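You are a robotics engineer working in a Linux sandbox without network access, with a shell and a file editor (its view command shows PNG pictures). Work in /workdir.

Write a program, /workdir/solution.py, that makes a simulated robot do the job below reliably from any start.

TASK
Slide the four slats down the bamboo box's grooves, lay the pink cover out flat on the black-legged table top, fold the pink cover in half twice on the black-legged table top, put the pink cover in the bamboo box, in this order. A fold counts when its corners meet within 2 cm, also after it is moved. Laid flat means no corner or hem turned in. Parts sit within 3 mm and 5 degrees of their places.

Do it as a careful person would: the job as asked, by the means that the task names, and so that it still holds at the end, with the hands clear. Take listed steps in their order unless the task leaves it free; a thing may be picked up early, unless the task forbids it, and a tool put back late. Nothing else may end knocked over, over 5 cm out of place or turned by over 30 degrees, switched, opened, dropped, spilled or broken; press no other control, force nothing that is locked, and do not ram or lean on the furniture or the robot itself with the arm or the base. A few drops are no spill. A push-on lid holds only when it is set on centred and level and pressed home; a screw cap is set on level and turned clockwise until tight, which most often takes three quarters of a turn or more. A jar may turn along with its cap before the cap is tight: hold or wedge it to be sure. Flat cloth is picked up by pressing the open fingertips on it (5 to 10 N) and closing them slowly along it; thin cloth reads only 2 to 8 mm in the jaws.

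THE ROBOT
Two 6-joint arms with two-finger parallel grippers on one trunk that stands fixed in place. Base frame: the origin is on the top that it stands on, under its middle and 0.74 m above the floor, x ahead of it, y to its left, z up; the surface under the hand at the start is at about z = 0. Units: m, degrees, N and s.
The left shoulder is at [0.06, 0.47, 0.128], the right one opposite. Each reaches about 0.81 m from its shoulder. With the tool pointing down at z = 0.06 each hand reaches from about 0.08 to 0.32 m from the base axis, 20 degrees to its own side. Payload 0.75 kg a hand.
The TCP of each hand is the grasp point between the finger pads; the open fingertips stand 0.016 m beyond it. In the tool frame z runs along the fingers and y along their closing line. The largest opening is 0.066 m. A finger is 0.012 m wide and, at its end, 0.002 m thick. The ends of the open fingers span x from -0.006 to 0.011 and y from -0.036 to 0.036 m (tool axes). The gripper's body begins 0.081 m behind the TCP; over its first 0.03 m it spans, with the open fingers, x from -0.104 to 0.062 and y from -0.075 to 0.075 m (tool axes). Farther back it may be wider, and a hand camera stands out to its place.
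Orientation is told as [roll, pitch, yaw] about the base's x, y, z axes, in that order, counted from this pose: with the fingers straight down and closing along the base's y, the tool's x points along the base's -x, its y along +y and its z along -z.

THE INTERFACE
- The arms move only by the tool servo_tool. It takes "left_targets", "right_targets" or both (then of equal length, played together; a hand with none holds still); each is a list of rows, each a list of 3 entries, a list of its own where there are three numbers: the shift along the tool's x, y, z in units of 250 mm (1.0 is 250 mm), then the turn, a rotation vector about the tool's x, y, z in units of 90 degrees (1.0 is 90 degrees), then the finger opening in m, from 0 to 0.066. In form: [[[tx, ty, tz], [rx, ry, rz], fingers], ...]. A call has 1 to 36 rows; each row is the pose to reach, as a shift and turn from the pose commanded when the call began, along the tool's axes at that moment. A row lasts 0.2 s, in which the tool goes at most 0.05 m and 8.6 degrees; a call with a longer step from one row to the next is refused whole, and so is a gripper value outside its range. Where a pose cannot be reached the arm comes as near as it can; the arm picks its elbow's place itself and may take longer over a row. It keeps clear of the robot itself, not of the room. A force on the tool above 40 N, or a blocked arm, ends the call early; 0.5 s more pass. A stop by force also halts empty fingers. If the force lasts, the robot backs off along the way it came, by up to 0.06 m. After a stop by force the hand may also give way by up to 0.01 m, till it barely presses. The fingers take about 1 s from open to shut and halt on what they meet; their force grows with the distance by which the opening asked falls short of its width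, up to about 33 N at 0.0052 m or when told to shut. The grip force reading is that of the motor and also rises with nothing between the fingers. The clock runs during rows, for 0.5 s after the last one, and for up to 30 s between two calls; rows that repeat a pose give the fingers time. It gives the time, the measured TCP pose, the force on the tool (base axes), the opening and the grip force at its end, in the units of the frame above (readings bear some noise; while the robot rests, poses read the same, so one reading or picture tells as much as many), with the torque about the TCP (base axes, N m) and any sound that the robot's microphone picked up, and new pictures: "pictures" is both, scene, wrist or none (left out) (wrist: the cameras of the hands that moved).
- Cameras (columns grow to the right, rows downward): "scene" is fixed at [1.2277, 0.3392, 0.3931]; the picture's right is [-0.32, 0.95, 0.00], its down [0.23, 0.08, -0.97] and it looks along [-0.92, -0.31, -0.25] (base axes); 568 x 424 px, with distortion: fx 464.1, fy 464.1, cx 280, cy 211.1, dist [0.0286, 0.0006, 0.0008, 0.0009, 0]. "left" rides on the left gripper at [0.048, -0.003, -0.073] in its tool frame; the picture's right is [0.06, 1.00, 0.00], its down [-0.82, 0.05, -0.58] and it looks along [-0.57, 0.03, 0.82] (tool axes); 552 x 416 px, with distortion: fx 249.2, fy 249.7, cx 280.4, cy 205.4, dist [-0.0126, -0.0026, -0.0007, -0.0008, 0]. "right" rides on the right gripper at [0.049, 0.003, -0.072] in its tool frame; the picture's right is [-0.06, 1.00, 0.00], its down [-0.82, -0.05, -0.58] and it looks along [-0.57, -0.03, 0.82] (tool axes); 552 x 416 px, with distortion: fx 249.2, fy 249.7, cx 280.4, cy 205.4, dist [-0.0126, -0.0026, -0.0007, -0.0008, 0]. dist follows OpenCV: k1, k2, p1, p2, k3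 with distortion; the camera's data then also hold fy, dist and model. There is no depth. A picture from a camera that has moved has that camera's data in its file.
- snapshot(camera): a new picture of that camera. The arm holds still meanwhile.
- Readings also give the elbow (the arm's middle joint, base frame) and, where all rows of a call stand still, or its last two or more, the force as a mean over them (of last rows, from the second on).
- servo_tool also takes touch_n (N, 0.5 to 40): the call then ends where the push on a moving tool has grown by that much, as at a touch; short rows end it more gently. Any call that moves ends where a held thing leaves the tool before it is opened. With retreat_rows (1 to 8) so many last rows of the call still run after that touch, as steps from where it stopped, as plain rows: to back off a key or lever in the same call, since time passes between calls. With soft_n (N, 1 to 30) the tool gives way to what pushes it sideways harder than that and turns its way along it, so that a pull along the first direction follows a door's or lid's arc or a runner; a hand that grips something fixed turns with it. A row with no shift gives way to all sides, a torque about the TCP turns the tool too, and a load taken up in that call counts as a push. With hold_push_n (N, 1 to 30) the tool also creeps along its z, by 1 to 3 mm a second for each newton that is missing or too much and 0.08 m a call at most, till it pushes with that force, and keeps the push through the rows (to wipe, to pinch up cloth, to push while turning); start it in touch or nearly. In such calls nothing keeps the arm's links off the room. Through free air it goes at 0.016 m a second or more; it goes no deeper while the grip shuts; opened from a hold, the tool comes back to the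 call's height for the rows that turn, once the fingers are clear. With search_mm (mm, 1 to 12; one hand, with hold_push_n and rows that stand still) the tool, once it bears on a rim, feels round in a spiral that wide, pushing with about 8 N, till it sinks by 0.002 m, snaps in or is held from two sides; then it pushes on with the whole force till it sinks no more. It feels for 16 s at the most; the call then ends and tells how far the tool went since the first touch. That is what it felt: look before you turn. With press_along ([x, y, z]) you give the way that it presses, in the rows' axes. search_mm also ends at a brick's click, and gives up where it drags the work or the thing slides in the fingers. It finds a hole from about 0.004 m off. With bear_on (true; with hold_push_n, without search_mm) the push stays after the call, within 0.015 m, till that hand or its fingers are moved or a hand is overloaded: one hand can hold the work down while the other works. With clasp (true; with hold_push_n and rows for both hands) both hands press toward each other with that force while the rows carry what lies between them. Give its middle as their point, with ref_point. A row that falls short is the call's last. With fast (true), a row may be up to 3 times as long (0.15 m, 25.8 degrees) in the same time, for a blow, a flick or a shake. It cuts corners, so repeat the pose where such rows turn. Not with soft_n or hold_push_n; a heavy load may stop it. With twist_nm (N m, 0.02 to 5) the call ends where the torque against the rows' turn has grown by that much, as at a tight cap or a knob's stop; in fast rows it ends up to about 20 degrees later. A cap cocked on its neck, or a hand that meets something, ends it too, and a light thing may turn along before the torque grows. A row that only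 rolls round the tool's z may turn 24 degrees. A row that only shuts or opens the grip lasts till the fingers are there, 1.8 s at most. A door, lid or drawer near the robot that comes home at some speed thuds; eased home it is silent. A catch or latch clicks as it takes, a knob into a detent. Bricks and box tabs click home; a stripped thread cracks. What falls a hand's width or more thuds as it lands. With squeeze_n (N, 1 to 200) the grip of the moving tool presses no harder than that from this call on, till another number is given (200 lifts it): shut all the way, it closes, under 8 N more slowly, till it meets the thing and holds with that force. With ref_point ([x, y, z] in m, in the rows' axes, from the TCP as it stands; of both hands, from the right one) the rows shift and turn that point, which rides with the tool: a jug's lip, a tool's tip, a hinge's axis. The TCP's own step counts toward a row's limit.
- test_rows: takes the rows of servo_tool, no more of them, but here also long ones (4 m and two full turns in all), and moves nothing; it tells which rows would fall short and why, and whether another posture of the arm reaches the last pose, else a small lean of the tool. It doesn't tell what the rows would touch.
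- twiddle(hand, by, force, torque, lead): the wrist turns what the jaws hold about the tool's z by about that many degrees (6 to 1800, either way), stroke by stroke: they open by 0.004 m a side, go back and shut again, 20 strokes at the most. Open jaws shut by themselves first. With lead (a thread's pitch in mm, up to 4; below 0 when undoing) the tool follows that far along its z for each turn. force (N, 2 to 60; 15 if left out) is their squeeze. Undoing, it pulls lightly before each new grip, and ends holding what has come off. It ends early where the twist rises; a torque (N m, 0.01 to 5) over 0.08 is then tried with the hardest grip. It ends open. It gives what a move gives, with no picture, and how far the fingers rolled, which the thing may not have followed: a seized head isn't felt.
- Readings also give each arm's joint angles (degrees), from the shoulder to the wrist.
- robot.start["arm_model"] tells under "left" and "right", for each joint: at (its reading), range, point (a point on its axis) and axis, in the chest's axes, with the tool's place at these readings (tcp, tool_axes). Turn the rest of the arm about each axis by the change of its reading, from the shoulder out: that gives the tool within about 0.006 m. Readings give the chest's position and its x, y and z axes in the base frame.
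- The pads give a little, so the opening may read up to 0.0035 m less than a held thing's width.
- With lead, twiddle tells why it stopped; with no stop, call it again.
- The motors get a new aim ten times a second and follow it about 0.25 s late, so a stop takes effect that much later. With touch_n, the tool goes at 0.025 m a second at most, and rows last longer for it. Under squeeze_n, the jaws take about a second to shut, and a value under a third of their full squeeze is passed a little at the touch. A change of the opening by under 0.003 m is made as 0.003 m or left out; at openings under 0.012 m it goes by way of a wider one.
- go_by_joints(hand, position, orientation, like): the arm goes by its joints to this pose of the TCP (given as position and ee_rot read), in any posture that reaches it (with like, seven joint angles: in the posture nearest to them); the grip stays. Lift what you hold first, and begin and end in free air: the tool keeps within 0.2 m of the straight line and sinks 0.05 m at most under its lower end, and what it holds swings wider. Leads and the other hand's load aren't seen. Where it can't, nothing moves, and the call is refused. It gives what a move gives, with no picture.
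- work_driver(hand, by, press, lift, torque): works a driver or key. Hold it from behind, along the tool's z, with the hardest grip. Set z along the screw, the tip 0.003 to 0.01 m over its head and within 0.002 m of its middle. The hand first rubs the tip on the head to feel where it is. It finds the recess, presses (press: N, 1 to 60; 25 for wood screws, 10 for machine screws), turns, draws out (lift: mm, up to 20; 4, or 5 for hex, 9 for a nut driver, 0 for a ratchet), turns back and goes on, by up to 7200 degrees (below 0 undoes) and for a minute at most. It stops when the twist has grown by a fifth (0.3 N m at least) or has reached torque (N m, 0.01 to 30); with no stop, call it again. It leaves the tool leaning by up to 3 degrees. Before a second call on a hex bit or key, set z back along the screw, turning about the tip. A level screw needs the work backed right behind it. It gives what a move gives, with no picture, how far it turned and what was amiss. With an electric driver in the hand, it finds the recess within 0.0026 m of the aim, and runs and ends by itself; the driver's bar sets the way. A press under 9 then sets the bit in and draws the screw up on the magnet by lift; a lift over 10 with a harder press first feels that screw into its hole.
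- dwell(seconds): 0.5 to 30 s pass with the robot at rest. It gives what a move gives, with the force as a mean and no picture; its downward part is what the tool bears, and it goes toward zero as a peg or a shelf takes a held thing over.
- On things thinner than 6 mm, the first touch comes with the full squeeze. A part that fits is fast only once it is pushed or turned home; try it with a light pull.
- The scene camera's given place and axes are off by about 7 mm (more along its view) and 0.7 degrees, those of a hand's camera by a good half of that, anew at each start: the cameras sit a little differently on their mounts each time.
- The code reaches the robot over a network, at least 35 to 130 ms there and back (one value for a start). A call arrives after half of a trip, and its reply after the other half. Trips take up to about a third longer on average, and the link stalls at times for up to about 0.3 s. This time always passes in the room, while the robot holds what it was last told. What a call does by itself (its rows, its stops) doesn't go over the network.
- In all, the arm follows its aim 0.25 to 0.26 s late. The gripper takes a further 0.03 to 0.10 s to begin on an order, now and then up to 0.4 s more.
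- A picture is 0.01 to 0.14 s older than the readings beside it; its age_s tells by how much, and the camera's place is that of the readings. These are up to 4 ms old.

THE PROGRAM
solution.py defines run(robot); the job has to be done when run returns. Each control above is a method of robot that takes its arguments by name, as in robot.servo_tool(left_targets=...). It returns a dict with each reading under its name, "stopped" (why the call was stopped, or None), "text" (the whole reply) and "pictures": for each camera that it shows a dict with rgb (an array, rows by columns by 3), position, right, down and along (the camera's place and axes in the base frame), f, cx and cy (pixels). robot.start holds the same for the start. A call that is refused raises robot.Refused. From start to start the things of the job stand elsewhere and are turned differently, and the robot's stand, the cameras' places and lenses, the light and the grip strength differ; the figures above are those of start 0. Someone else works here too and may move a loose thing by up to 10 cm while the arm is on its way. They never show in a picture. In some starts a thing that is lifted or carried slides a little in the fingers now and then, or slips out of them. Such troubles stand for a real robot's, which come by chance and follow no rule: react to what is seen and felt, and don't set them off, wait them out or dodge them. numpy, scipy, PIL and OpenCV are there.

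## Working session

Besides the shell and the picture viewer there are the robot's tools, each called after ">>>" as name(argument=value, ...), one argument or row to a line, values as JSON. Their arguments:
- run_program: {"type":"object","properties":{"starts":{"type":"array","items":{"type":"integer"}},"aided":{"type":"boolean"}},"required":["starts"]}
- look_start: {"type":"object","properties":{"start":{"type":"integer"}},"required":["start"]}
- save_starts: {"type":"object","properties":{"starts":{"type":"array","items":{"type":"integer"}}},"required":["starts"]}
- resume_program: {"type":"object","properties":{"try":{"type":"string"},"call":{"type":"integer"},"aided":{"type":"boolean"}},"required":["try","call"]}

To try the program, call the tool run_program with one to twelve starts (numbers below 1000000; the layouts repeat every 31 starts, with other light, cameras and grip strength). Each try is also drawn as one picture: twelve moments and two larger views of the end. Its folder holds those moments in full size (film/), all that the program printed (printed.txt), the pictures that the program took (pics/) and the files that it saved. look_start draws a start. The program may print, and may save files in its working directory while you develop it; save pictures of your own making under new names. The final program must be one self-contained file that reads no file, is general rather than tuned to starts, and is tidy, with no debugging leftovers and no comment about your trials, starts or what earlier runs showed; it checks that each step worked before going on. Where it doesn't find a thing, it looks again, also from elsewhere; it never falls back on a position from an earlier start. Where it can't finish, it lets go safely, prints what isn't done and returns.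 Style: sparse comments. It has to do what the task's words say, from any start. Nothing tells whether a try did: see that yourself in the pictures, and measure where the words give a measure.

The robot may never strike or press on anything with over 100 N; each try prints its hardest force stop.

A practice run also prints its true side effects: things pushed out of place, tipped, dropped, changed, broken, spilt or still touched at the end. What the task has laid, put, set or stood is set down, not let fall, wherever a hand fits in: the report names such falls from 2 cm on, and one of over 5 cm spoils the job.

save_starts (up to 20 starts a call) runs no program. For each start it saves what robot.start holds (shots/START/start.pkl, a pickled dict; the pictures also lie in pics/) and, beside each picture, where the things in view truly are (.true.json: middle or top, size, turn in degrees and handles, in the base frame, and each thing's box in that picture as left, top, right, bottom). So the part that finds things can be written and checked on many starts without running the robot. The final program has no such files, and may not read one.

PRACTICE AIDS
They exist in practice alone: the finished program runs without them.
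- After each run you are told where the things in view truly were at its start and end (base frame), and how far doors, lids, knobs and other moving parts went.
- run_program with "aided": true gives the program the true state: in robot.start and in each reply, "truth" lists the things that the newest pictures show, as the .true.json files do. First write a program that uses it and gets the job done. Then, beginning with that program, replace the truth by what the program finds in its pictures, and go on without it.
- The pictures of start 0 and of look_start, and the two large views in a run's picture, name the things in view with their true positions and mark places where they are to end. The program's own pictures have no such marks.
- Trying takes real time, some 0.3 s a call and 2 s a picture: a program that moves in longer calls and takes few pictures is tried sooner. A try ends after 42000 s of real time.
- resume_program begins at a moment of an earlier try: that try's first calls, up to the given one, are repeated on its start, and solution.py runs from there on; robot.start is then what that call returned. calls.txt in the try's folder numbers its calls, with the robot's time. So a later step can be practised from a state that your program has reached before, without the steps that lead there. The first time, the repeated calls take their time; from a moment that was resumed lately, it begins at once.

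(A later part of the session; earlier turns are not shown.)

>>> run_program(
  starts=[48,49,50,51,52,53,54,55,56,57,58,59],
  aided=true,
)

```text
start 48: the program ran to its end; ended at 666 s after 351 calls; force stops 0; side effects: none; picture: runs/058_start48/film.png
truly, at the start (base frame, m): side slat middle [0.383, 0.348, 0.034], turned -5.0 degrees; side slat middle [0.379, 0.299, 0.034], turned -5.0 degrees; side slat middle [0.374, 0.249, 0.034], turned -5.0 degrees; side slat middle [0.37, 0.199, 0.034], turned -5.0 degrees; pink cover middle [0.355, -0.059, 0.021], its own corners [[0.281, 0.054, 0.04], [0.318, -0.106, 0.003], [0.369, -0.193, 0.003], [0.449, 0.079, 0.01]], 32% lying open; bamboo box top [0.305, -0.4, 0.009], turned 0.0 degrees; bamboo box middle [0.305, -0.4, 0.031], turned -90.0 degrees; slat insert middle [0.376, 0.274, 0.012], turned -95.0 degrees; yellow t-shirt middle [0.594, -0.5, 0.035], its own corners (two of the hem, then the upper outer ends) [[0.513, -0.495, 0.002], [0.589, -0.477, 0.001], [0.61, -0.598, 0.001], [0.533, -0.427, 0.003]], the middle of its top edge [0.686, -0.552, 0.002], 17% lying open
truly, at the end (base frame, m): side slat middle [0.314, -0.281, 0.035], turned 179.0 degrees; side slat middle [0.185, -0.403, 0.035], turned -91.0 degrees; side slat middle [0.435, -0.408, 0.035], turned -91.0 degrees; side slat middle [0.307, -0.53, 0.035], turned 179.0 degrees; pink cover middle [0.307, -0.41, 0.021], its own corners [[0.22, -0.492, 0.012], [0.222, -0.494, 0.035], [0.208, -0.495, 0.022], [0.211, -0.494, 0.017]], 26% lying open; black-legged table top top [0.29, -0.05, 0.0], turned -90.0 degrees; bamboo box top [0.311, -0.406, 0.009], turned -1.0 degrees; bamboo box middle [0.311, -0.406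, 0.031], turned -91.0 degrees; slat insert middle [0.376, 0.282, 0.012], turned -95.0 degrees; yellow t-shirt middle [0.594, -0.5, 0.035], its own corners (two of the hem, then the upper outer ends) [[0.513, -0.495, 0.002], [0.589, -0.477, 0.001], [0.61, -0.598, 0.001], [0.533, -0.427, 0.003]], the middle of its top edge [0.686, -0.552, 0.002], 17% lying open
A slat may not be fully home.

start 49: the program ran to its end; ended at 673 s after 365 calls; force stops 0; side effects: none; picture: runs/058_start49/film.png
truly, at the start (base frame, m): side slat middle [0.298, 0.335, 0.034], turned 4.0 degrees; side slat middle [0.301, 0.285, 0.034], turned 4.0 degrees; side slat middle [0.304, 0.235, 0.034], turned 4.0 degrees; side slat middle [0.308, 0.185, 0.034], turned 4.0 degrees; pink cover middle [0.355, -0.059, 0.021], its own corners [[0.281, 0.054, 0.04], [0.318, -0.106, 0.003], [0.369, -0.193, 0.003], [0.449, 0.079, 0.01]], 32% lying open; black-legged table top top [0.29, -0.05, 0.0], turned -90.0 degrees; bamboo box top [0.305, -0.4, 0.009], turned 0.0 degrees; slat insert middle [0.303, 0.26, 0.012], turned -86.0 degrees; bamboo box middle [0.305, -0.4, 0.031], turned -90.0 degrees; yellow t-shirt middle [0.594, -0.5, 0.035], its own corners (two of the hem, then the upper outer ends) [[0.513, -0.495, 0.002], [0.589, -0.477, 0.001], [0.61, -0.598, 0.001], [0.533, -0.427, 0.003]], the middle of its top edge [0.686, -0.552, 0.002], 17% lying open
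truly, at the end (base frame, m): side slat middle [0.317, -0.273, 0.035], turned 179.0 degrees; side slat middle [0.188, -0.396, 0.035], turned -91.0 degrees; side slat middle [0.438, -0.401, 0.035], turned -91.0 degrees; side slat middle [0.311, -0.523, 0.035], turned 179.0 degrees; pink cover middle [0.313, -0.402, 0.023], its own corners [[0.223, -0.479, 0.012], [0.23, -0.493, 0.034], [0.214, -0.489, 0.022], [0.217, -0.482, 0.018]], 26% lying open; black-legged table top top [0.29, -0.05, 0.0], turned -90.0 degrees; bamboo box top [0.313, -0.398, 0.009], turned -1.0 degrees; bamboo box middle [0.313, -0.398, 0.031], turned -91.0 degrees; slat insert middle [0.302, 0.287, 0.012], turned -86.0 degrees; yellow t-shirt middle [0.594, -0.5, 0.035], its own corners (two of the hem, then the upper outer ends) [[0.513, -0.495, 0.002], [0.589, -0.477, 0.001], [0.61, -0.598, 0.001], [0.533, -0.427, 0.003]], the middle of its top edge [0.686, -0.552, 0.002], 17% lying open

start 50: the program ran to its end; ended at 595 s after 331 calls; force stops 0; side effects: none; picture: runs/058_start50/film.png
truly, at the start (base frame, m): side slat middle [0.295, 0.35, 0.034], turned -8.0 degrees; side slat middle [0.288, 0.301, 0.034], turned -8.0 degrees; side slat middle [0.281, 0.251, 0.034], turned -8.0 degrees; side slat middle [0.274, 0.202, 0.034], turned -8.0 degrees; pink cover middle [0.355, -0.059, 0.021], its own corners [[0.281, 0.054, 0.04], [0.318, -0.106, 0.003], [0.369, -0.193, 0.003], [0.449, 0.079, 0.01]], 32% lying open; black-legged table top top [0.29, -0.05, 0.0], turned -90.0 degrees; bamboo box top [0.305, -0.4, 0.009], turned 0.0 degrees; bamboo box middle [0.305, -0.4, 0.031], turned -90.0 degrees; yellow t-shirt middle [0.594, -0.5, 0.035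], its own corners (two of the hem, then the upper outer ends) [[0.513, -0.495, 0.002], [0.589, -0.477, 0.001], [0.61, -0.598, 0.001], [0.533, -0.427, 0.003]], the middle of its top edge [0.686, -0.552, 0.002], 17% lying open; slat insert middle [0.285, 0.276, 0.012], turned -98.0 degrees
truly, at the end (base frame, m): side slat middle [0.308, -0.278, 0.035], turned 180.0 degrees; side slat middle [0.432, -0.403, 0.035], turned -90.0 degrees; side slat middle [0.182, -0.401, 0.035], turned -90.0 degrees; side slat middle [0.306, -0.528, 0.035], turned 180.0 degrees; pink cover middle [0.306, -0.402, 0.023], its own corners [[0.222, -0.486, 0.012], [0.226, -0.492, 0.035], [0.21, -0.491, 0.022], [0.213, -0.49, 0.017]], 25% lying open; black-legged table top top [0.29, -0.05, 0.0], turned -90.0 degrees; bamboo box top [0.307, -0.403, 0.009], turned 0.0 degrees; bamboo box middle [0.307, -0.403, 0.031], turned -90.0 degrees; slat insert middle [0.285, 0.287, 0.012], turned -98.0 degrees; yellow t-shirt middle [0.594, -0.5, 0.035], its own corners (two of the hem, then the upper outer ends) [[0.513, -0.495, 0.002], [0.589, -0.477, 0.001], [0.61, -0.598, 0.001], [0.533, -0.427, 0.003]], the middle of its top edge [0.686, -0.552, 0.002], 17% lying open

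start 51: the program ran to its end; ended at 609 s after 348 calls; force stops 0; side effects: none; picture: runs/058_start51/film.png
truly, at the start (base frame, m): side slat middle [0.305, 0.356, 0.034], turned 5.0 degrees; side slat middle [0.31, 0.307, 0.034], turned 5.0 degrees; side slat middle [0.314, 0.257, 0.034], turned 5.0 degrees; side slat middle [0.319, 0.207, 0.034], turned 5.0 degrees; pink cover middle [0.355, -0.059, 0.021], its own corners [[0.281, 0.054, 0.04], [0.318, -0.106, 0.003], [0.369, -0.193, 0.003], [0.449, 0.079, 0.01]], 32% lying open; black-legged table top top [0.29, -0.05, 0.0], turned -90.0 degrees; bamboo box top [0.305, -0.4, 0.009], turned 0.0 degrees; bamboo box middle [0.305, -0.4, 0.031], turned -90.0 degrees; yellow t-shirt middle [0.594, -0.5, 0.035], its own corners (two of the hem, then the upper outer ends) [[0.513, -0.495, 0.002], [0.589, -0.477, 0.001], [0.61, -0.598, 0.001], [0.533, -0.427, 0.003]], the middle of its top edge [0.686, -0.552, 0.002], 17% lying open; slat insert middle [0.312, 0.282, 0.012], turned -85.0 degrees
truly, at the end (base frame, m): side slat middle [0.305, 0.356, 0.034], turned 5.0 degrees; side slat middle [0.308, -0.156, 0.015], turned -38.0 degrees; side slat middle [0.43, -0.427, 0.035], turned -82.0 degrees; side slat middle [0.323, -0.568, 0.035], turned -172.0 degrees; pink cover middle [0.355, -0.059, 0.019], its own corners [[0.282, 0.054, 0.04], [0.321, -0.105, 0.003], [0.373, -0.198, 0.003], [0.449, 0.079, 0.01]], 32% lying open; bamboo box top [0.306, -0.445, 0.009], turned 8.0 degrees; bamboo box middle [0.306, -0.445, 0.031], turned -82.0 degrees; slat insert middle [0.312, 0.282, 0.012], turned -85.0 degrees; yellow t-shirt middle [0.594, -0.5, 0.035], its own corners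 (two of the hem, then the upper outer ends) [[0.513, -0.495, 0.002], [0.589, -0.477, 0.001], [0.61, -0.598, 0.001], [0.533, -0.427, 0.003]], the middle of its top edge [0.686, -0.552, 0.002], 17% lying open
Not done: 2 of the slats are not in the box; the cover is not folded and in the box (a slat would not go down its grooves).

start 52: the program ran to its end; ended at 606 s after 332 calls; force stops 0; side effects: none; picture: runs/058_start52/film.png
truly, at the start (base frame, m): side slat middle [0.279, 0.357, 0.034], turned 9.0 degrees; side slat middle [0.286, 0.308, 0.034], turned 9.0 degrees; side slat middle [0.294, 0.259, 0.034], turned 9.0 degrees; side slat middle [0.302, 0.209, 0.034], turned 9.0 degrees; pink cover middle [0.355, -0.059, 0.021], its own corners [[0.281, 0.054, 0.04], [0.318, -0.106, 0.003], [0.369, -0.193, 0.003], [0.449, 0.079, 0.01]], 32% lying open; black-legged table top top [0.29, -0.05, 0.0], turned -90.0 degrees; bamboo box top [0.305, -0.4, 0.009], turned 0.0 degrees; slat insert middle [0.29, 0.283, 0.012], turned -81.0 degrees; bamboo box middle [0.305, -0.4, 0.031], turned -90.0 degrees; yellow t-shirt middle [0.594, -0.5, 0.035], its own corners (two of the hem, then the upper outer ends) [[0.513, -0.495, 0.002], [0.589, -0.477, 0.001], [0.61, -0.598, 0.001], [0.533, -0.427, 0.003]], the middle of its top edge [0.686, -0.552, 0.002], 17% lying open
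truly, at the end (base frame, m): side slat middle [0.301, -0.276, 0.035], turned -180.0 degrees; side slat middle [0.176, -0.402, 0.035], turned -90.0 degrees; side slat middle [0.426, -0.399, 0.035], turned -90.0 degrees; side slat middle [0.302, -0.525, 0.035], turned -180.0 degrees; pink cover middle [0.297, -0.404, 0.021], its own corners [[0.21, -0.493, 0.013], [0.213, -0.492, 0.031], [0.199, -0.49, 0.017], [0.2, -0.487, 0.012]], 26% lying open; black-legged table top top [0.29, -0.05, 0.0], turned -90.0 degrees; bamboo box top [0.302, -0.4, 0.009], turned 0.0 degrees; bamboo box middle [0.302, -0.4, 0.031], turned -90.0 degrees; slat insert middle [0.291, 0.293, 0.012], turned -81.0 degrees; yellow t-shirt middle [0.594, -0.5, 0.035], its own corners (two of the hem, then the upper outer ends) [[0.513, -0.495, 0.002], [0.589, -0.477, 0.001], [0.61, -0.598, 0.001], [0.533, -0.427, 0.003]], the middle of its top edge [0.686, -0.552, 0.002], 17% lying open

start 53: the program ran to its end; ended at 557 s after 302 calls; force stops 0; side effects: none; picture: runs/058_start53/film.png
truly, at the start (base frame, m): side slat middle [0.307, 0.339, 0.034], turned 8.0 degrees; side slat middle [0.314, 0.29, 0.034], turned 8.0 degrees; side slat middle [0.321, 0.24, 0.034], turned 8.0 degrees; side slat middle [0.329, 0.191, 0.034], turned 8.0 degrees; pink cover middle [0.355, -0.059, 0.021], its own corners [[0.281, 0.054, 0.04], [0.318, -0.106, 0.003], [0.369, -0.193, 0.003], [0.449, 0.079, 0.01]], 32% lying open; bamboo box top [0.305, -0.4, 0.009], turned 0.0 degrees; bamboo box middle [0.305, -0.4, 0.031], turned -90.0 degrees; slat insert middle [0.318, 0.265, 0.012], turned -82.0 degrees; yellow t-shirt middle [0.594, -0.5, 0.035], its own corners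 (two of the hem, then the upper outer ends) [[0.513, -0.495, 0.002], [0.589, -0.477, 0.001], [0.61, -0.598, 0.001], [0.533, -0.427, 0.003]], the middle of its top edge [0.686, -0.552, 0.002], 17% lying open
truly, at the end (base frame, m): side slat middle [0.313, -0.275, 0.035], turned 178.0 degrees; side slat middle [0.435, -0.403, 0.035], turned -92.0 degrees; side slat middle [0.186, -0.396, 0.035], turned -92.0 degrees; side slat middle [0.307, -0.525, 0.035], turned 178.0 degrees; pink cover middle [0.313, -0.398, 0.023], its own corners [[0.228, -0.481, 0.012], [0.226, -0.488, 0.033], [0.214, -0.484, 0.024], [0.218, -0.482, 0.018]], 26% lying open; black-legged table top top [0.29, -0.05, 0.0], turned -90.0 degrees; bamboo box top [0.311, -0.4, 0.009], turned -2.0 degrees; bamboo box middle [0.311, -0.4, 0.031], turned -92.0 degrees; slat insert middle [0.318, 0.295, 0.012], turned -83.0 degrees; yellow t-shirt middle [0.594, -0.5, 0.035], its own corners (two of the hem, then the upper outer ends) [[0.513, -0.495, 0.002], [0.589, -0.477, 0.001], [0.61, -0.598, 0.001], [0.533, -0.427, 0.003]], the middle of its top edge [0.686, -0.552, 0.002], 17% lying open

start 54: the program ran to its end; ended at 577 s after 321 calls; force stops 0; side effects: none; picture: runs/058_start54/film.png
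truly, at the start (base frame, m): side slat middle [0.312, 0.347, 0.034], turned 9.0 degrees; side slat middle [0.32, 0.297, 0.034], turned 9.0 degrees; side slat middle [0.328, 0.248, 0.034], turned 9.0 degrees; side slat middle [0.337, 0.199, 0.034], turned 9.0 degrees; pink cover middle [0.355, -0.059, 0.021], its own corners [[0.281, 0.054, 0.04], [0.318, -0.106, 0.003], [0.369, -0.193, 0.003], [0.449, 0.079, 0.01]], 32% lying open; black-legged table top top [0.29, -0.05, 0.0], turned -90.0 degrees; bamboo box top [0.305, -0.4, 0.009], turned 0.0 degrees; bamboo box middle [0.305, -0.4, 0.031], turned -90.0 degrees; yellow t-shirt middle [0.594, -0.5, 0.035], its own corners (two of the hem, then the upper outer ends) [[0.513, -0.495, 0.002], [0.589, -0.477, 0.001], [0.61, -0.598, 0.001], [0.533, -0.427, 0.003]], the middle of its top edge [0.686, -0.552, 0.002], 17% lying open; slat insert middle [0.324, 0.273, 0.012], turned -81.0 degrees
truly, at the end (base frame, m): side slat middle [0.309, -0.272, 0.035], turned 179.0 degrees; side slat middle [0.432, -0.398, 0.035], turned -91.0 degrees; side slat middle [0.182, -0.395, 0.035], turned -91.0 degrees; side slat middle [0.305, -0.522, 0.035], turned 179.0 degrees; pink cover middle [0.304, -0.399, 0.022], its own corners [[0.217, -0.486, 0.013], [0.222, -0.488, 0.033], [0.207, -0.486, 0.023], [0.208, -0.486, 0.018]], 25% lying open; black-legged table top top [0.29, -0.05, 0.0], turned -90.0 degrees; bamboo box top [0.307, -0.397, 0.009], turned -1.0 degrees; bamboo box middle [0.307, -0.397, 0.031], turned -91.0 degrees; slat insert middle [0.325, 0.297, 0.012], turned -81.0 degrees; yellow t-shirt middle [0.594, -0.5, 0.035], its own corners (two of the hem, then the upper outer ends) [[0.513, -0.495, 0.002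], [0.589, -0.477, 0.001], [0.61, -0.598, 0.001], [0.533, -0.427, 0.003]], the middle of its top edge [0.686, -0.552, 0.002], 17% lying open

start 55: the program ran to its end; ended at 422 s after 266 calls; force stops 0; side effects: cb floor was pushed out of place; picture: runs/058_start55/film.png
truly, at the start (base frame, m): side slat middle [0.321, 0.336, 0.034], turned 6.0 degrees; side slat middle [0.325, 0.286, 0.034], turned 6.0 degrees; side slat middle [0.33, 0.237, 0.034], turned 6.0 degrees; side slat middle [0.335, 0.187, 0.034], turned 6.0 degrees; pink cover middle [0.355, -0.059, 0.021], its own corners [[0.281, 0.054, 0.04], [0.318, -0.106, 0.003], [0.369, -0.193, 0.003], [0.449, 0.079, 0.01]], 32% lying open; black-legged table top top [0.29, -0.05, 0.0], turned -90.0 degrees; bamboo box top [0.305, -0.4, 0.009], turned 0.0 degrees; bamboo box middle [0.305, -0.4, 0.031], turned -90.0 degrees; yellow t-shirt middle [0.594, -0.5, 0.035], its own corners (two of the hem, then the upper outer ends) [[0.513, -0.495, 0.002], [0.589, -0.477, 0.001], [0.61, -0.598, 0.001], [0.533, -0.427, 0.003]], the middle of its top edge [0.686, -0.552, 0.002], 17% lying open; slat insert middle [0.328, 0.262, 0.012], turned -84.0 degrees
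truly, at the end (base frame, m): side slat middle [0.32, 0.337, 0.034], turned 6.0 degrees; side slat middle [0.325, 0.287, 0.034], turned 6.0 degrees; side slat middle [0.272, -0.191, 0.003], turned -72.0 degrees; side slat middle [0.315, -0.586, 0.035], turned -176.0 degrees; pink cover middle [0.355, -0.059, 0.021], its own corners [[0.281, 0.054, 0.04], [0.318, -0.106, 0.003], [0.369, -0.194, 0.003], [0.449, 0.079, 0.01]], 32% lying open; bamboo box top [0.306, -0.461, 0.009], turned 4.0 degrees; bamboo box middle [0.306, -0.461, 0.031], turned -86.0 degrees; slat insert middle [0.328, 0.262, 0.012], turned -84.0 degrees; yellow t-shirt middle [0.594, -0.5, 0.035], its own corners (two of the hem, then the upper outer ends) [[0.513, -0.495, 0.002], [0.589, -0.477, 0.001], [0.61, -0.598, 0.001], [0.533, -0.427, 0.003]], the middle of its top edge [0.686, -0.552, 0.002], 17% lying open
Not done: 3 of the slats are not in the box; the cover is not folded and in the box (a slat would not go down its grooves).

start 56: the program ran to its end; ended at 603 s after 317 calls; force stops 0; side effects: none; picture: runs/058_start56/film.png
truly, at the start (base frame, m): side slat middle [0.335, 0.343, 0.034], turned 15.0 degrees; side slat middle [0.348, 0.295, 0.034], turned 15.0 degrees; side slat middle [0.361, 0.246, 0.034], turned 15.0 degrees; side slat middle [0.374, 0.198, 0.034], turned 15.0 degrees; pink cover middle [0.355, -0.059, 0.021], its own corners [[0.281, 0.054, 0.04], [0.318, -0.106, 0.003], [0.369, -0.193, 0.003], [0.449, 0.079, 0.01]], 32% lying open; black-legged table top top [0.29, -0.05, 0.0], turned -90.0 degrees; bamboo box top [0.305, -0.4, 0.009], turned 0.0 degrees; slat insert middle [0.355, 0.27, 0.012], turned -75.0 degrees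; bamboo box middle [0.305, -0.4, 0.031], turned -90.0 degrees; yellow t-shirt middle [0.594, -0.5, 0.035], its own corners (two of the hem, then the upper outer ends) [[0.513, -0.495, 0.002], [0.589, -0.477, 0.001], [0.61, -0.598, 0.001], [0.533, -0.427, 0.003]], the middle of its top edge [0.686, -0.552, 0.002], 17% lying open
truly, at the end (base frame, m): side slat middle [0.297, -0.279, 0.035], turned -179.0 degrees; side slat middle [0.174, -0.406, 0.035], turned -89.0 degrees; side slat middle [0.424, -0.403, 0.035], turned -89.0 degrees; side slat middle [0.3, -0.529, 0.035], turned -179.0 degrees; pink cover middle [0.292, -0.407, 0.023], its own corners [[0.211, -0.5, 0.012], [0.216, -0.503, 0.034], [0.206, -0.501, 0.024], [0.202, -0.5, 0.018]], 25% lying open; black-legged table top top [0.29, -0.05, 0.0], turned -90.0 degrees; bamboo box top [0.299, -0.404, 0.009], turned 1.0 degrees; bamboo box middle [0.299, -0.404, 0.031], turned -89.0 degrees; slat insert middle [0.352, 0.303, 0.012], turned -75.0 degrees; yellow t-shirt middle [0.594, -0.5, 0.035], its own corners (two of the hem, then the upper outer ends) [[0.513, -0.495, 0.002], [0.589, -0.477, 0.001], [0.61, -0.598, 0.001], [0.533, -0.427, 0.003]], the middle of its top edge [0.686, -0.552, 0.002], 17% lying open

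start 57: the program ran to its end; ended at 1311 s after 636 calls; force stops 0; side effects: none; picture: runs/058_start57/film.png
truly, at the start (base frame, m): side slat middle [0.308, 0.355, 0.034], turned 11.0 degrees; side slat middle [0.317, 0.306, 0.034], turned 11.0 degrees; side slat middle [0.327, 0.257, 0.034], turned 11.0 degrees; side slat middle [0.337, 0.208, 0.034], turned 11.0 degrees; pink cover middle [0.355, -0.059, 0.021], its own corners [[0.281, 0.054, 0.04], [0.318, -0.106, 0.003], [0.369, -0.193, 0.003], [0.449, 0.079, 0.01]], 32% lying open; bamboo box top [0.305, -0.4, 0.009], turned 0.0 degrees; slat insert middle [0.322, 0.282, 0.012], turned -79.0 degrees; bamboo box middle [0.305, -0.4, 0.031], turned -90.0 degrees; yellow t-shirt middle [0.594, -0.5, 0.035], its own corners (two of the hem, then the upper outer ends) [[0.513, -0.495, 0.002], [0.589, -0.477, 0.001], [0.61, -0.598, 0.001], [0.533, -0.427, 0.003]], the middle of its top edge [0.686, -0.552, 0.002], 17% lying open
truly, at the end (base frame, m): side slat middle [0.305, -0.272, 0.035], turned -179.0 degrees; side slat middle [0.181, -0.398, 0.035], turned -89.0 degrees; side slat middle [0.43, -0.395, 0.035], turned -89.0 degrees; side slat middle [0.306, -0.522, 0.035], turned -179.0 degrees; pink cover middle [0.302, -0.394, 0.023], its own corners [[0.214, -0.487, 0.012], [0.214, -0.483, 0.019], [0.21, -0.484, 0.025], [0.224, -0.486, 0.035]], 26% lying open; black-legged table top top [0.29, -0.05, 0.0], turned -90.0 degrees; bamboo box top [0.305, -0.397, 0.009], turned 1.0 degrees; bamboo box middle [0.305, -0.397, 0.031], turned -89.0 degrees; slat insert middle [0.322, 0.298, 0.012], turned -79.0 degrees; yellow t-shirt middle [0.594, -0.5, 0.035], its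 own corners (two of the hem, then the upper outer ends) [[0.513, -0.495, 0.002], [0.589, -0.477, 0.001], [0.61, -0.598, 0.001], [0.533, -0.427, 0.003]], the middle of its top edge [0.686, -0.552, 0.002], 17% lying open

start 58: the program ran to its end; ended at 597 s after 326 calls; force stops 0; side effects: none; picture: runs/058_start58/film.png
truly, at the start (base frame, m): side slat middle [0.3, 0.353, 0.034], turned -7.0 degrees; side slat middle [0.294, 0.304, 0.034], turned -7.0 degrees; side slat middle [0.288, 0.254, 0.034], turned -7.0 degrees; side slat middle [0.282, 0.205, 0.034], turned -7.0 degrees; pink cover middle [0.355, -0.059, 0.021], its own corners [[0.281, 0.054, 0.04], [0.318, -0.106, 0.003], [0.369, -0.193, 0.003], [0.449, 0.079, 0.01]], 32% lying open; bamboo box top [0.305, -0.4, 0.009], turned 0.0 degrees; bamboo box middle [0.305, -0.4, 0.031], turned -90.0 degrees; slat insert middle [0.291, 0.279, 0.012], turned -97.0 degrees; yellow t-shirt middle [0.594, -0.5, 0.035], its own corners (two of the hem, then the upper outer ends) [[0.513, -0.495, 0.002], [0.589, -0.477, 0.001], [0.61, -0.598, 0.001], [0.533, -0.427, 0.003]], the middle of its top edge [0.686, -0.552, 0.002], 17% lying open
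truly, at the end (base frame, m): side slat middle [0.306, -0.278, 0.035], turned -180.0 degrees; side slat middle [0.432, -0.403, 0.035], turned -90.0 degrees; side slat middle [0.182, -0.405, 0.035], turned -90.0 degrees; side slat middle [0.306, -0.529, 0.035], turned -180.0 degrees; pink cover middle [0.307, -0.406, 0.022], its own corners [[0.213, -0.482, 0.014], [0.225, -0.493, 0.033], [0.209, -0.491, 0.024], [0.209, -0.486, 0.02]], 26% lying open; black-legged table top top [0.29, -0.05, 0.0], turned -90.0 degrees; bamboo box top [0.306, -0.403, 0.009], turned 0.0 degrees; bamboo box middle [0.306, -0.403, 0.031], turned -90.0 degrees; slat insert middle [0.291, 0.28, 0.012], turned -97.0 degrees; yellow t-shirt middle [0.594, -0.5, 0.035], its own corners (two of the hem, then the upper outer ends) [[0.513, -0.495, 0.002], [0.589, -0.477, 0.001], [0.61, -0.598, 0.001], [0.533, -0.427, 0.003]], the middle of its top edge [0.686, -0.552, 0.002], 17% lying open

start 59: the program ran to its end; ended at 592 s after 319 calls; force stops 0; side effects: none; picture: runs/058_start59/film.png
truly, at the start (base frame, m): side slat middle [0.323, 0.357, 0.034], turned 1.0 degrees; side slat middle [0.324, 0.307, 0.034], turned 1.0 degrees; side slat middle [0.325, 0.257, 0.034], turned 1.0 degrees; side slat middle [0.326, 0.207, 0.034], turned 1.0 degrees; pink cover middle [0.355, -0.059, 0.021], its own corners [[0.281, 0.054, 0.04], [0.318, -0.106, 0.003], [0.369, -0.193, 0.003], [0.449, 0.079, 0.01]], 32% lying open; bamboo box top [0.305, -0.4, 0.009], turned 0.0 degrees; slat insert middle [0.324, 0.282, 0.012], turned -89.0 degrees; bamboo box middle [0.305, -0.4, 0.031], turned -90.0 degrees; yellow t-shirt middle [0.594, -0.5, 0.035], its own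 corners (two of the hem, then the upper outer ends) [[0.513, -0.495, 0.002], [0.589, -0.477, 0.001], [0.61, -0.598, 0.001], [0.533, -0.427, 0.003]], the middle of its top edge [0.686, -0.552, 0.002], 17% lying open
truly, at the end (base frame, m): side slat middle [0.304, -0.281, 0.035], turned -180.0 degrees; side slat middle [0.43, -0.405, 0.035], turned -90.0 degrees; side slat middle [0.18, -0.407, 0.035], turned -90.0 degrees; side slat middle [0.306, -0.531, 0.035], turned -180.0 degrees; pink cover middle [0.305, -0.404, 0.022], its own corners [[0.224, -0.496, 0.012], [0.226, -0.493, 0.036], [0.21, -0.49, 0.023], [0.215, -0.497, 0.022]], 25% lying open; black-legged table top top [0.29, -0.05, 0.0], turned -90.0 degrees; bamboo box top [0.305, -0.406, 0.009], turned 0.0 degrees; bamboo box middle [0.305, -0.406, 0.031], turned -90.0 degrees; slat insert middle [0.324, 0.283, 0.012], turned -89.0 degrees; yellow t-shirt middle [0.594, -0.5, 0.035], its own corners (two of the hem, then the upper outer ends) [[0.513, -0.495, 0.002], [0.589, -0.477, 0.001], [0.61, -0.598, 0.001], [0.533, -0.427, 0.003]], the middle of its top edge [0.686, -0.552, 0.002], 17% lying open
```

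```bash
cd /workdir && python3 dev/fs.py 058 | cut -c1-200; cat dev/sl.py; python3 dev/sl.py 058
```

```text
058_48  L | 1: L-1,5 R-5,12 ~-2,5 -4,9 ~1.0 ~13.3 | 2: -5,-2 -11,0 4,2 [15] ~0,4 6,1 ~13.0 | e: -9,-2 -12,-3 2,-2 [14] ~14.9 
058_49  L | 1: L-1,9 R-2,8 ~-4,6 -1,5 ~1.6 ~10.6 | 2: -5,-2 -11,-9 3,-10 [14] ~-3,9 9,-3 ~15.9 | e: -6,-3 -9,-10 7,-14 [17] ~16.9 
058_50  L | 1: L-1,3 R-7,10 ~-2,2 -5,6 ~1.2 ~9.1 | 2: -3,-2 -11,-2 3,-1 [14] ~-1,7 6,3 ~16.1 | e: -9,-4 -12,-5 4,-6 [16] ~17.6 
058_51 
058_52  L | 1: L6,11 R-4,15 ~1,12 1,8 ~4.3 ~16.1 | 2: -9,3 -12,2 -1,2 [12] ~3,7 8,-4 ~12.7 | e: -10,6 -11,3 3,1 [14] ~11.3 
058_53  L | 1: L2,6 R-4,12 ~0,6 3,6 ~0.8 ~14.0 | 2: -6,1 -13,-1 -1,-5 [13] ~-3,9 9,-4 ~14.4 | e: -10,-1 -14,-3 -2,-7 [14] ~15.0 
058_54  L | 1: L1,7 R-3,9 ~0,7 -4,6 ~0.7 ~11.9 | 2: -5,1 -11,0 5,-1 [16] ~0,6 8,-1 ~16.8 | e: -9,0 -10,0 5,-2 [15] ~16.1 
058_55 
058_56  L | 1: L6,8 R-4,16 ~4,7 3,5 ~11.0 ~16.5 | 2: -8,4 -8,1 -1,-1 [9] ~2,8 5,-3 ~8.6 | e: -9,0 -5,-1 5,-3 [14] ~12.7 
058_57  L | 1: L4,8 R-5,9 ~0,8 -3,3 ~3.4 ~10.6 | 2: -7,3 -17,1 0,-3 [17] ~-4,6 7,-3 ~18.6
058_57 SLIP  ffLffLL | 1: L5,5 R-5,12 ~1,7 -2,10 ~3.0 ~13.0 | 2: -6,-2 -11,-2 2,1 [13] ~4,6 10,1
058_57  fL | 1: L4,-1 R-2,14 ~6,2 -2,10 ~4.1 ~12.8 | 2: 1,4 -6,3 6,1 [12] ~-1,5 7,-5 ~13.4 | e: 0,4 -4,3 10,1 [14] ~15.1 
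058_58  L | 1: L-2,4 R-3,7 ~-3,4 -1,3 ~1.5 ~3.7 | 2: -2,-4 -5,-9 9,-10 [14] ~3,6 11,-4 ~13.6 | e: -4,-4 -4,-9 12,-11 [17] ~16.8 
058_59  L | 1: L-1,5 R-3,11 ~-1,4 -1,7 ~0.6 ~14.5 | 2: -4,-1 -15,7 -1,5 [17] ~6,8 6,4 ~15.4 | e: -9,-1 -14,6 2,3 [16] ~17.9 
1  12 med [ 1.4  5.7 -4.3 11.5] sd [2.8 3.  1.5 2.7]
end  10 med [ -9.   -1.  -10.5  -2.    4.5  -2.5  14.7] sd [3.4 3.1 3.8 4.9 3.9 5.4 1.4]
est1 12 med [-0.1  5.8 -1.8  6. ] sd [2.8 2.6 2.6 2.2]
est2 12 med [ 0.1  6.5  7.5 -3. ] sd [3.1 1.6 1.8 3.2]
fold2  12 med [ -5.    0.  -11.    0.    2.5  -1.   14. ] sd [2.6 2.7 3.3 4.4 3.1 4.5 2.2]
t 12 med [ -5.    1.  -10.5  -3. ] sd [2.4 3.  2.7 1.7]
import re,sys
for d in sys.argv[1:]:
    print('\n==',d,end=''); F=''
    for t in open(f'/workdir/runs/{d}/dbg.txt'):
        if t.startswith('pass'): print('\nP',t.split()[1],end=' ')
        if t.startswith('watch'): print('\n  W',re.sub(r'\s+',' ',t[6:].split('link')[0]),end=' ')
        m=re.search(r"\('r', \[.*?\], \[(.*?)\], \[.*?\], (.*?), \[.*?, .*?, (.*?)\]\)",t)
        if m: F='%.0fN'%float(m[3])+' dz%.0f'%float(m[1].split(',')[2])
        if 'STOP' in t and 'touch' not in t: print('STOP',t[8:90].strip(),end=' ')
        if 'home' in t: print(t.strip(),end=' ')
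        m=re.search(r'ends \[(.*?), (.*?)\] est \[(.*?), (.*?), (.*?)\].*true (.*)',t)
        if m:
            k=re.search(r'\(\[.*?, .*?, (.*?)\], .*?, (\d+)\)',m[6])
            print('%.0f,%.0f %s%s|'%(float(m[1]),float(m[2]),F.split(' ')[0]+' s'+re.search(r'fit .*? \[(.*?)\]',t)[1].replace('.0','').replace(' ',''),' (%.0f/%s)'%(float(k[1])*1e3-float(m[5]),k[2]) if k else ''),end=' ')

== 058Traceback (most recent call last):
  File "/workdir/dev/sl.py", line 4, in <module>
    for t in open(f'/workdir/runs/{d}/dbg.txt'):
             ~~~~^^^^^^^^^^^^^^^^^^^^^^^^^^^^^^
FileNotFoundError: [Errno 2] No such file or directory: '/workdir/runs/058/dbg.txt'
```

```bash
cd /workdir && grep -v "^  move\|^  snap\|^learn" runs/058_start55/dbg.txt | cut -c1-230 | sed -n 8,140p
```

```text
box [309.3, -398.4] 0.35
sight right box 0.85 480 0.77 [0.5, -0.1, -0.0] [ 0.11 -0.01  0.09]
sight left rack 0.84 719 0.84 [-1.3, 0.0, 0.8] [-0.18 -0.15 -0.04]
   share [np.float64(0.85), np.float64(0.79), np.float64(0.74), np.float64(0.95)] 0
pass 0.92 194 [0.5, 0.8, -1.3] [ 1.1  -0.82 -0.48]
own 0.84 70 [-0.0, 0.5, 0.0] [-0.    0.    0.01]
sight left box 0.76 903 0.76 [-0.2, 1.2, 0.4] [-0.12 -0.05 -0.09]
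   link [0.2, -1.2, -0.4] [0.2, 0.0, 0.1]
   ends [16.4, 16.5] est [1.9, -1.4, 102.5] [0.3, 0.0, -0.1] fit 0.95 [-0.0, 0.5] true [([0.303, -0.524, 0.103], 180.0, 0)] [[0.305, -0.4]]
sight left box 0.73 876 0.73 [-0.0, -0.0, 0.4] [-0.15 -0.03 -0.01]
   link [0.2, -1.1, -0.4] [0.3, 0.0, 0.1]
   ends [5.1, 16.4] est [-0.2, 0.6, 96.7] [0.1, 2.7, 0.1] fit 0.95 [-0.0, 0.5] true [([0.305, -0.526, 0.097], -180.0, 2)] [[0.305, -0.4]]
sight left box 0.75 849 0.75 [0.1, -0.1, 0.8] [-0.12 -0.03  0.04]
   link [0.1, -1.1, -0.7] [0.2, 0.0, 0.1]
   ends [-5.9, 2.3] est [-0.9, -1.1, 84.2] [0.1, 2.0, -0.1] fit 0.93 [-0.0, 0.0] true [([0.306, -0.524, 0.085], -180.0, 2)] [[0.305, -0.4]]
sight left box 0.74 852 0.74 [-1.2, 0.2, 0.8] [-0.1  -0.04 -0.23]
   link [1.4, -1.4, -0.4] [0.2, 0.0, 0.3]
   ends [-5.8, -5.5] est [0.7, -0.1, 80.3] [-0.1, 0.1, 0.4] fit 0.94 [-0.0, 0.5] true [([0.303, -0.525, 0.081], 180.0, 0)] [[0.304, -0.4]]
sight left box 0.75 856 0.75 [-0.4, -0.4, 0.4] [-0.09 -0.04 -0.14]
   link [0.6, -0.8, 0.0] [0.2, 0.0, 0.2]
   ends [-12.0, -12.6] est [0.2, -0.0, 73.7] [-0.0, -0.1, 0.1] fit 0.83 [-0.0, 0.5] true [([0.303, -0.525, 0.074], 180.0, 1)] [[0.304, -0.4]]
sight left box 0.76 843 0.76 [-0.1, 0.1, 0.1] [ 0.01 -0.06 -0.01]
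   link [0.4, -1.2, -0.1] [0.1, 0.1, 0.1]
   ends [-22.8, -24.2] est [0.4, -1.0, 62.5] [0.1, -0.4, -0.0] fit 0.89 [-1.0, 0.0] true [([0.302, -0.525, 0.063], 180.0, 0)] [[0.304, -0.4]]
  STOP ["stopped in row 17 (right hand): the force on the tool changed by as much as was asked; the commanded pose now lies on the row's line, as far along as the tool got"]
sight left box 0.76 780 0.76 [0.1, -0.1, 0.7] [-0.19 -0.01 -0.08]
   link [0.1, -1.1, -0.9] [0.4, -0.0, 0.2]
   ends [-54.0, -52.2] est [0.9, -0.5, 32.9] [-0.4, 0.4, 0.2] fit 0.97 [-1.0, 0.5] true [([0.303, -0.525, 0.035], 180.0, 0)] [[0.303, -0.4]]
   drift [1.5, 0.3] [0.4]
sight left box 0.75 778 0.75 [0.1, -0.1, 0.8] [-0.23 -0.02 -0.  ]
   link [0.2, -1.1, -0.5] [0.3, 0.0, 0.1]
   home [-1.6, -1.7] 0.67 75
sight right box 0.77 602 0.77 [-0.4, -1.8, -0.5] [0.01 0.06 0.03]
sight left rack 0.78 631 0.78 [0.5, 0.4, 0.8] [ 0.2  -0.12  0.02]
   share [np.float64(0.83), np.float64(0.64), np.float64(0.94)] 0
pass 0.82 194 [0.4, 0.7, 0.3] [ 1.36 -0.86 -0.61]
own 0.94 69 [0.0, 0.4, -0.0] [ 0.   -0.   -0.01]
sight left box 0.72 945 0.72 [0.1, 1.1, 0.4] [-0.07 -0.08  0.1 ]
   link [-0.1, -1.1, -0.9] [0.1, 0.1, -0.1]
   ends [12.3, 17.3] est [2.0, -1.5, 100.8] [-0.4, 1.2, -0.3] fit 0.73 [-1.0, 1.5] true [([0.177, -0.401, 0.102], -91.0, 1)] [[0.303, -0.4]]
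sight left box 0.74 908 0.74 [0.0, 0.0, 0.4] [-0.08 -0.11  0.04]
   link [-0.1, -1.2, -1.0] [0.1, 0.2, -0.1]
   ends [11.0, 16.2] est [-4.2, 0.2, 99.6] [0.1, 1.3, -0.1] fit 0.86 [2.0, 0.0] true [([0.179, -0.398, 0.097], -91.0, 1)] [[0.303, -0.4]]
sight left box 0.74 899 0.74 [0.1, 0.1, 0.4] [-0.04 -0.1   0.01]
   link [-0.2, -1.2, -0.8] [0.0, 0.1, -0.1]
   ends [2.6, -1.0] est [1.7, -0.4, 86.8] [0.2, -0.9, -0.2] fit 0.89 [-0.0, -3.5] true [([0.178, -0.4, 0.086], -91.0, 1)] [[0.304, -0.4]]
sight left box 0.72 899 0.72 [-0.4, 0.6, 0.4] [-0.14 -0.09  0.1 ]
   link [0.3, -1.7, -0.9] [0.2, 0.1, -0.2]
   ends [-4.6, 3.6] est [-1.7, -1.0, 85.5] [-0.4, 2.0, -0.0] fit 0.73 [-0.0, -4.0] true [([0.177, -0.398, 0.085], -90.0, 1)] [[0.303, -0.4]]
sight left box 0.76 905 0.76 [-0.6, -1.1, -0.3] [ 0.19 -0.12  0.63]
   link [0.5, -0.1, -0.1] [-0.3, 0.2, -0.7]
   ends [-2.6, -7.7] est [0.5, 0.2, 80.8] [-0.0, -1.2, -0.2] fit 0.89 [-0.0, -5.0] true [([0.178, -0.402, 0.08], -90.0, 1)] [[0.302, -0.401]]
sight left box 0.73 909 0.73 [-0.7, -0.0, 0.0] [ 0.23  0.01 -0.12]
   link [0.6, -1.1, -1.2] [0.0, 0.0, 0.0]
   ends [-7.9, -8.9] est [-0.6, -0.2, 77.6] [-0.1, -0.2, 0.1] fit 0.89 [1.0, -5.0] true [([0.177, -0.402, 0.076], -90.0, 0)] [[0.301, -0.401]]
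sight left box 0.73 898 0.73 [-0.2, -0.3, -0.3] [ 0.25 -0.12  0.29]
   link [0.1, -0.9, -0.6] [0.1, 0.3, -0.4]
   ends [-24.8, -23.5] est [0.4, -0.4, 61.8] [-0.5, 0.3, -0.2] fit 0.89 [-0.0, -4.5] true [([0.176, -0.402, 0.061], -90.0, 1)] [[0.301, -0.401]]
  STOP ["right hand out of reach, approached as far as the arm can: row 10 (row 10: the arm would meet the robot's body; short by 0.004 m and 0.0 degrees)"]
sight left box 0.74 810 0.74 [0.5, -0.3, -0.6] [ 0.29 -0.37  0.1 ]
   link [-0.7, -0.8, -0.5] [0.0, 0.4, -0.2]
   ends [-38.9, -37.6] est [0.1, -0.4, 47.8] [-0.3, 0.3, -0.5] fit 0.87 [-0.0, -4.5] true [([0.177, -0.402, 0.046], -90.0, 0)] [[0.301, -0.401]]
sight left box 0.7 960 0.7 [-1.9, -0.6, 0.0] [ 0.15  0.05 -0.16]
   link [1.8, -0.5, -1.5] [0.2, -0.3, 0.1]
   ends [15.5, 19.5] est [1.9, 0.5, 103.5] [0.4, 1.0, 0.1] fit 0.69 [-0.0, 1.0] true [([0.176, -0.405, 0.104], -89.0, 0)] [[0.3, -0.402]]
sight left box 0.73 929 0.73 [0.9, 0.9, 0.3] [ 0.27  0.24 -0.23]
   link [-1.0, -2.1, -1.1] [-0.0, -0.1, 0.1]
   ends [9.2, 14.9] est [-1.0, -0.9, 98.1] [0.2, 1.4, 0.5] fit 0.75 [1.0, 0.0] true [([0.176, -0.402, 0.098], -89.0, 1)] [[0.3, -0.402]]
sight left box 0.73 919 0.73 [0.2, -0.0, 0.1] [ 0.23  0.24 -0.01]
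   link [-0.3, -1.1, -0.7] [0.1, 0.1, -0.1]
   ends [-6.0, 3.0] est [-0.4, -0.8, 84.5] [-0.1, 2.2, 0.1] fit 0.76 [-0.0, -0.5] true [([0.176, -0.402, 0.086], -90.0, 1)] [[0.3, -0.402]]
sight left box 0.74 930 0.74 [0.3, -2.0, -0.1] [0.31 0.22 0.18]
   link [-0.4, 0.9, -0.7] [-0.0, 0.2, -0.3]
   ends [-2.2, -5.7] est [0.1, -1.1, 82.1] [-0.3, -0.8, -0.0] fit 0.89 [1.0, -1.0] true [([0.176, -0.405, 0.081], -89.0, 1)] [[0.301, -0.404]]
sight left box 0.74 929 0.74 [0.1, -0.5, 0.1] [ 0.27  0.22 -0.21]
   link [-0.2, -0.6, -1.1] [0.1, 0.1, 0.1]
   ends [-7.4, -8.8] est [0.3, -1.4, 77.9] [-0.4, -0.4, 0.2] fit 0.89 [1.0, -1.5] true [([0.176, -0.406, 0.077], -90.0, 1)] [[0.301, -0.404]]
sight left box 0.73 909 0.73 [0.5, 0.0, 0.3] [ 0.21  0.21 -0.  ]
   link [-0.6, -1.2, -1.1] [0.1, 0.2, -0.1]
   ends [-25.0, -23.7] est [-0.6, -0.8, 61.7] [-0.7, 0.3, -0.1] fit 0.86 [1.0, -1.0] true [([0.177, -0.405, 0.061], -90.0, 1)] [[0.301, -0.404]]
  STOP ["right hand out of reach, approached as far as the arm can: row 8 (row 8: the arm would meet the robot's body; short by 0.003 m and 0.0 degrees)"]
sight left box 0.72 915 0.72 [0.1, -0.1, 0.1] [ 0.26  0.2  -0.03]
   link [-0.2, -1.0, -0.7] [0.0, 0.1, -0.1]
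   ends [-41.5, -34.3] est [-0.1, -0.8, 48.1] [0.0, 1.8, 0.2] fit 0.72 [-1.0, 0.5] true [([0.177, -0.405, 0.05], -90.0, 0)] [[0.301, -0.404]]
sight left box 0.72 973 0.72 [-1.2, -1.0, 0.2] [0.21 0.24 0.15]
   link [1.1, -0.1, -0.9] [0.1, 0.1, -0.2]
   ends [19.8, 21.3] est [0.5, 1.1, 106.6] [-0.2, 0.4, -0.5] fit 0.71 [-0.0, 0.5] true [([0.178, -0.406, 0.107], -90.0, 0)] [[0.3, -0.405]]
sight left box 0.74 936 0.74 [-0.3, -0.2, -0.1] [ 0.27 -0.    0.24]
   link [0.1, -0.9, -0.7] [0.0, 0.4, -0.3]
   ends [8.1, 16.7] est [-2.1, 0.6, 98.3] [-0.3, 2.1, -0.3] fit 0.81 [1.0, 0.0] true [([0.176, -0.404, 0.097], -90.0, 2)] [[0.3, -0.405]]
sight left box 0.73 928 0.73 [0.7, 0.2, 0.0] [ 0.28  0.16 -0.09]
   link [-0.8, -1.3, -0.9] [0.1, -0.0, -0.0]
   ends [-4.9, 3.1] est [-0.1, -0.8, 85.0] [0.4, 1.9, 0.4] fit 0.66 [-0.0, -0.5] true [([0.176, -0.406, 0.086], -90.0, 1)] [[0.301, -0.405]]
sight left box 0.75 926 0.75 [1.1, -0.4, -0.3] [ 0.25 -0.1   0.34]
   link [-1.2, -0.7, -0.5] [0.1, 0.4, -0.4]
   ends [-8.6, 0.0] est [-0.9, -0.2, 81.7] [-0.0, 2.1, -0.3] fit 0.65 [-0.0, 1.5] true [([0.177, -0.407, 0.081], -89.0, 1)] [[0.302, -0.405]]
sight left box 0.75 929 0.75 [0.6, -3.2, -0.1] [ 0.08 -0.09  0.14]
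   link [-0.7, 2.1, -1.2] [0.2, 0.1, -0.2]
   ends [-8.9, -4.4] est [1.1, -0.2, 79.4] [-0.0, 1.1, -0.1] fit 0.7 [-1.0, 2.5] true [([0.178, -0.411, 0.08], -89.0, 0)] [[0.303, -0.409]]
sight left box 0.74 926 0.74 [0.3, 0.4, 0.0] [ 0.04 -0.09  0.01]
   link [-0.4, -1.5, -1.0] [0.1, 0.1, -0.1]
   ends [-3.9, -9.4] est [-0.2, -0.1, 79.3] [0.1, -1.3, 0.1] fit 0.88 [1.0, 1.0] true [([0.178, -0.41, 0.078], -89.0, 1)] [[0.303, -0.408]]
sight left box 0.76 926 0.76 [-0.3, 0.4, -0.3] [ 0.22 -0.09 -0.03]
   link [0.2, -1.5, -0.5] [-0.1, 0.1, -0.1]
   ends [-8.1, -8.8] est [-0.9, -0.2, 77.5] [0.0, -0.2, 0.0] fit 0.88 [1.0, 1.0] true [([0.178, -0.41, 0.076], -89.0, 0)] [[0.303, -0.408]]
sight left box 0.74 914 0.74 [-0.0, -0.6, -0.2] [ 0.15 -0.09  0.12]
   link [-0.1, -0.5, -1.0] [0.1, 0.1, -0.2]
   ends [-24.5, -25.3] est [0.6, -0.1, 61.1] [-0.1, -0.2, -0.4] fit 0.87 [-0.0, 1.0] true [([0.178, -0.411, 0.06], -89.0, 0)] [[0.303, -0.408]]
  STOP ["right hand out of reach, approached as far as the arm can: row 3 (row 3: the arm would meet the robot's body; short by 0.003 m and 0.0 degrees)"]
sight left box 0.72 911 0.72 [0.2, 0.0, -0.3] [ 0.21 -0.14  0.1 ]
   link [-0.3, -1.1, -0.8] [0.0, 0.2, -0.2]
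   ends [-35.1, -25.9] est [0.5, -0.0, 55.5] [0.0, 2.2, -0.3] fit 0.79 [-2.0, 3.0] true [([0.178, -0.411, 0.057], -89.0, 0)] [[0.303, -0.408]]
sight left box 0.71 971 0.71 [-1.0, -0.3, 0.0] [ 0.18  0.19 -0.34]
   link [0.9, -0.8, -1.2] [0.1, -0.2, 0.2]
   ends [18.8, 20.3] est [3.0, -1.1, 105.6] [0.2, 0.4, -0.1] fit 0.78 [-0.0, 0.5] true [([0.177, -0.413, 0.106], -89.0, 0)] [[0.302, -0.409]]
sight left box 0.73 936 0.73 [-0.7, -0.5, -0.2] [ 0.14 -0.05  0.3 ]
   link [0.6, -0.6, -0.7] [0.1, 0.4, -0.4]
   ends [8.5, 17.5] est [-3.8, 1.1, 99.0] [-0.1, 2.2, -0.3] fit 0.82 [1.0, 0.0] true [([0.178, -0.409, 0.097], -89.0, 2)] [[0.302, -0.409]]
sight left box 0.72 934 0.72 [-1.4, -1.9, 0.0] [ 0.16 -0.06 -0.72]
   link [1.3, 0.8, -1.1] [0.1, 0.1, 0.6]
   ends [-8.9, 4.5] est [-0.4, -0.0, 83.7] [-0.3, 3.2, 0.4] fit 0.66 [-0.0, 0.5] true [([0.175, -0.411, 0.084], -90.0, 2)] [[0.3, -0.411]]
sight left box 0.72 944 0.72 [0.3, -2.3, 0.0] [ 0.21 -0.07 -0.02]
   link [-0.4, 1.1, -0.9] [0.0, 0.1, -0.1]
   ends [-11.1, -4.1] est [0.6, -0.5, 78.3] [-0.2, 1.7, 0.0] fit 0.7 [-1.0, 2.5] true [([0.175, -0.414, 0.079], -90.0, 1)] [[0.3, -0.414]]
sight left box 0.76 936 0.76 [0.9, -0.3, -0.1] [ 0.19 -0.12  0.  ]
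   link [-1.0, -0.9, -0.7] [0.1, 0.2, -0.1]
   ends [-5.5, -9.4] est [-0.4, -0.6, 78.6] [0.1, -0.9, -0.0] fit 0.88 [-0.0, 1.5] true [([0.176, -0.414, 0.078], -90.0, 1)] [[0.301, -0.414]]
  STOP ["right hand out of reach, approached as far as the arm can: row 6 (row 6: the arm would meet the robot's body; short by 0.003 m and 0.0 degrees)"]
sight left box 0.77 939 0.77 [-0.3, -0.0, 0.1] [ 0.16 -0.11  0.1 ]
   link [0.2, -1.1, -1.1] [0.1, 0.1, -0.2]
   ends [-7.2, -9.6] est [0.3, -0.8, 77.6] [0.2, -0.6, 0.0] fit 0.91 [-0.0, 1.5] true [([0.175, -0.414, 0.077], -90.0, 1)] [[0.301, -0.414]]
  STOP ["right hand out of reach, approached as far as the arm can: row 1 (row 1: the arm would meet the robot's body; short by 0.006 m and 1.0 degrees)"]
sight left box 0.75 938 0.75 [-0.3, -0.1, 0.1] [ 0.14 -0.12  0.04]
```

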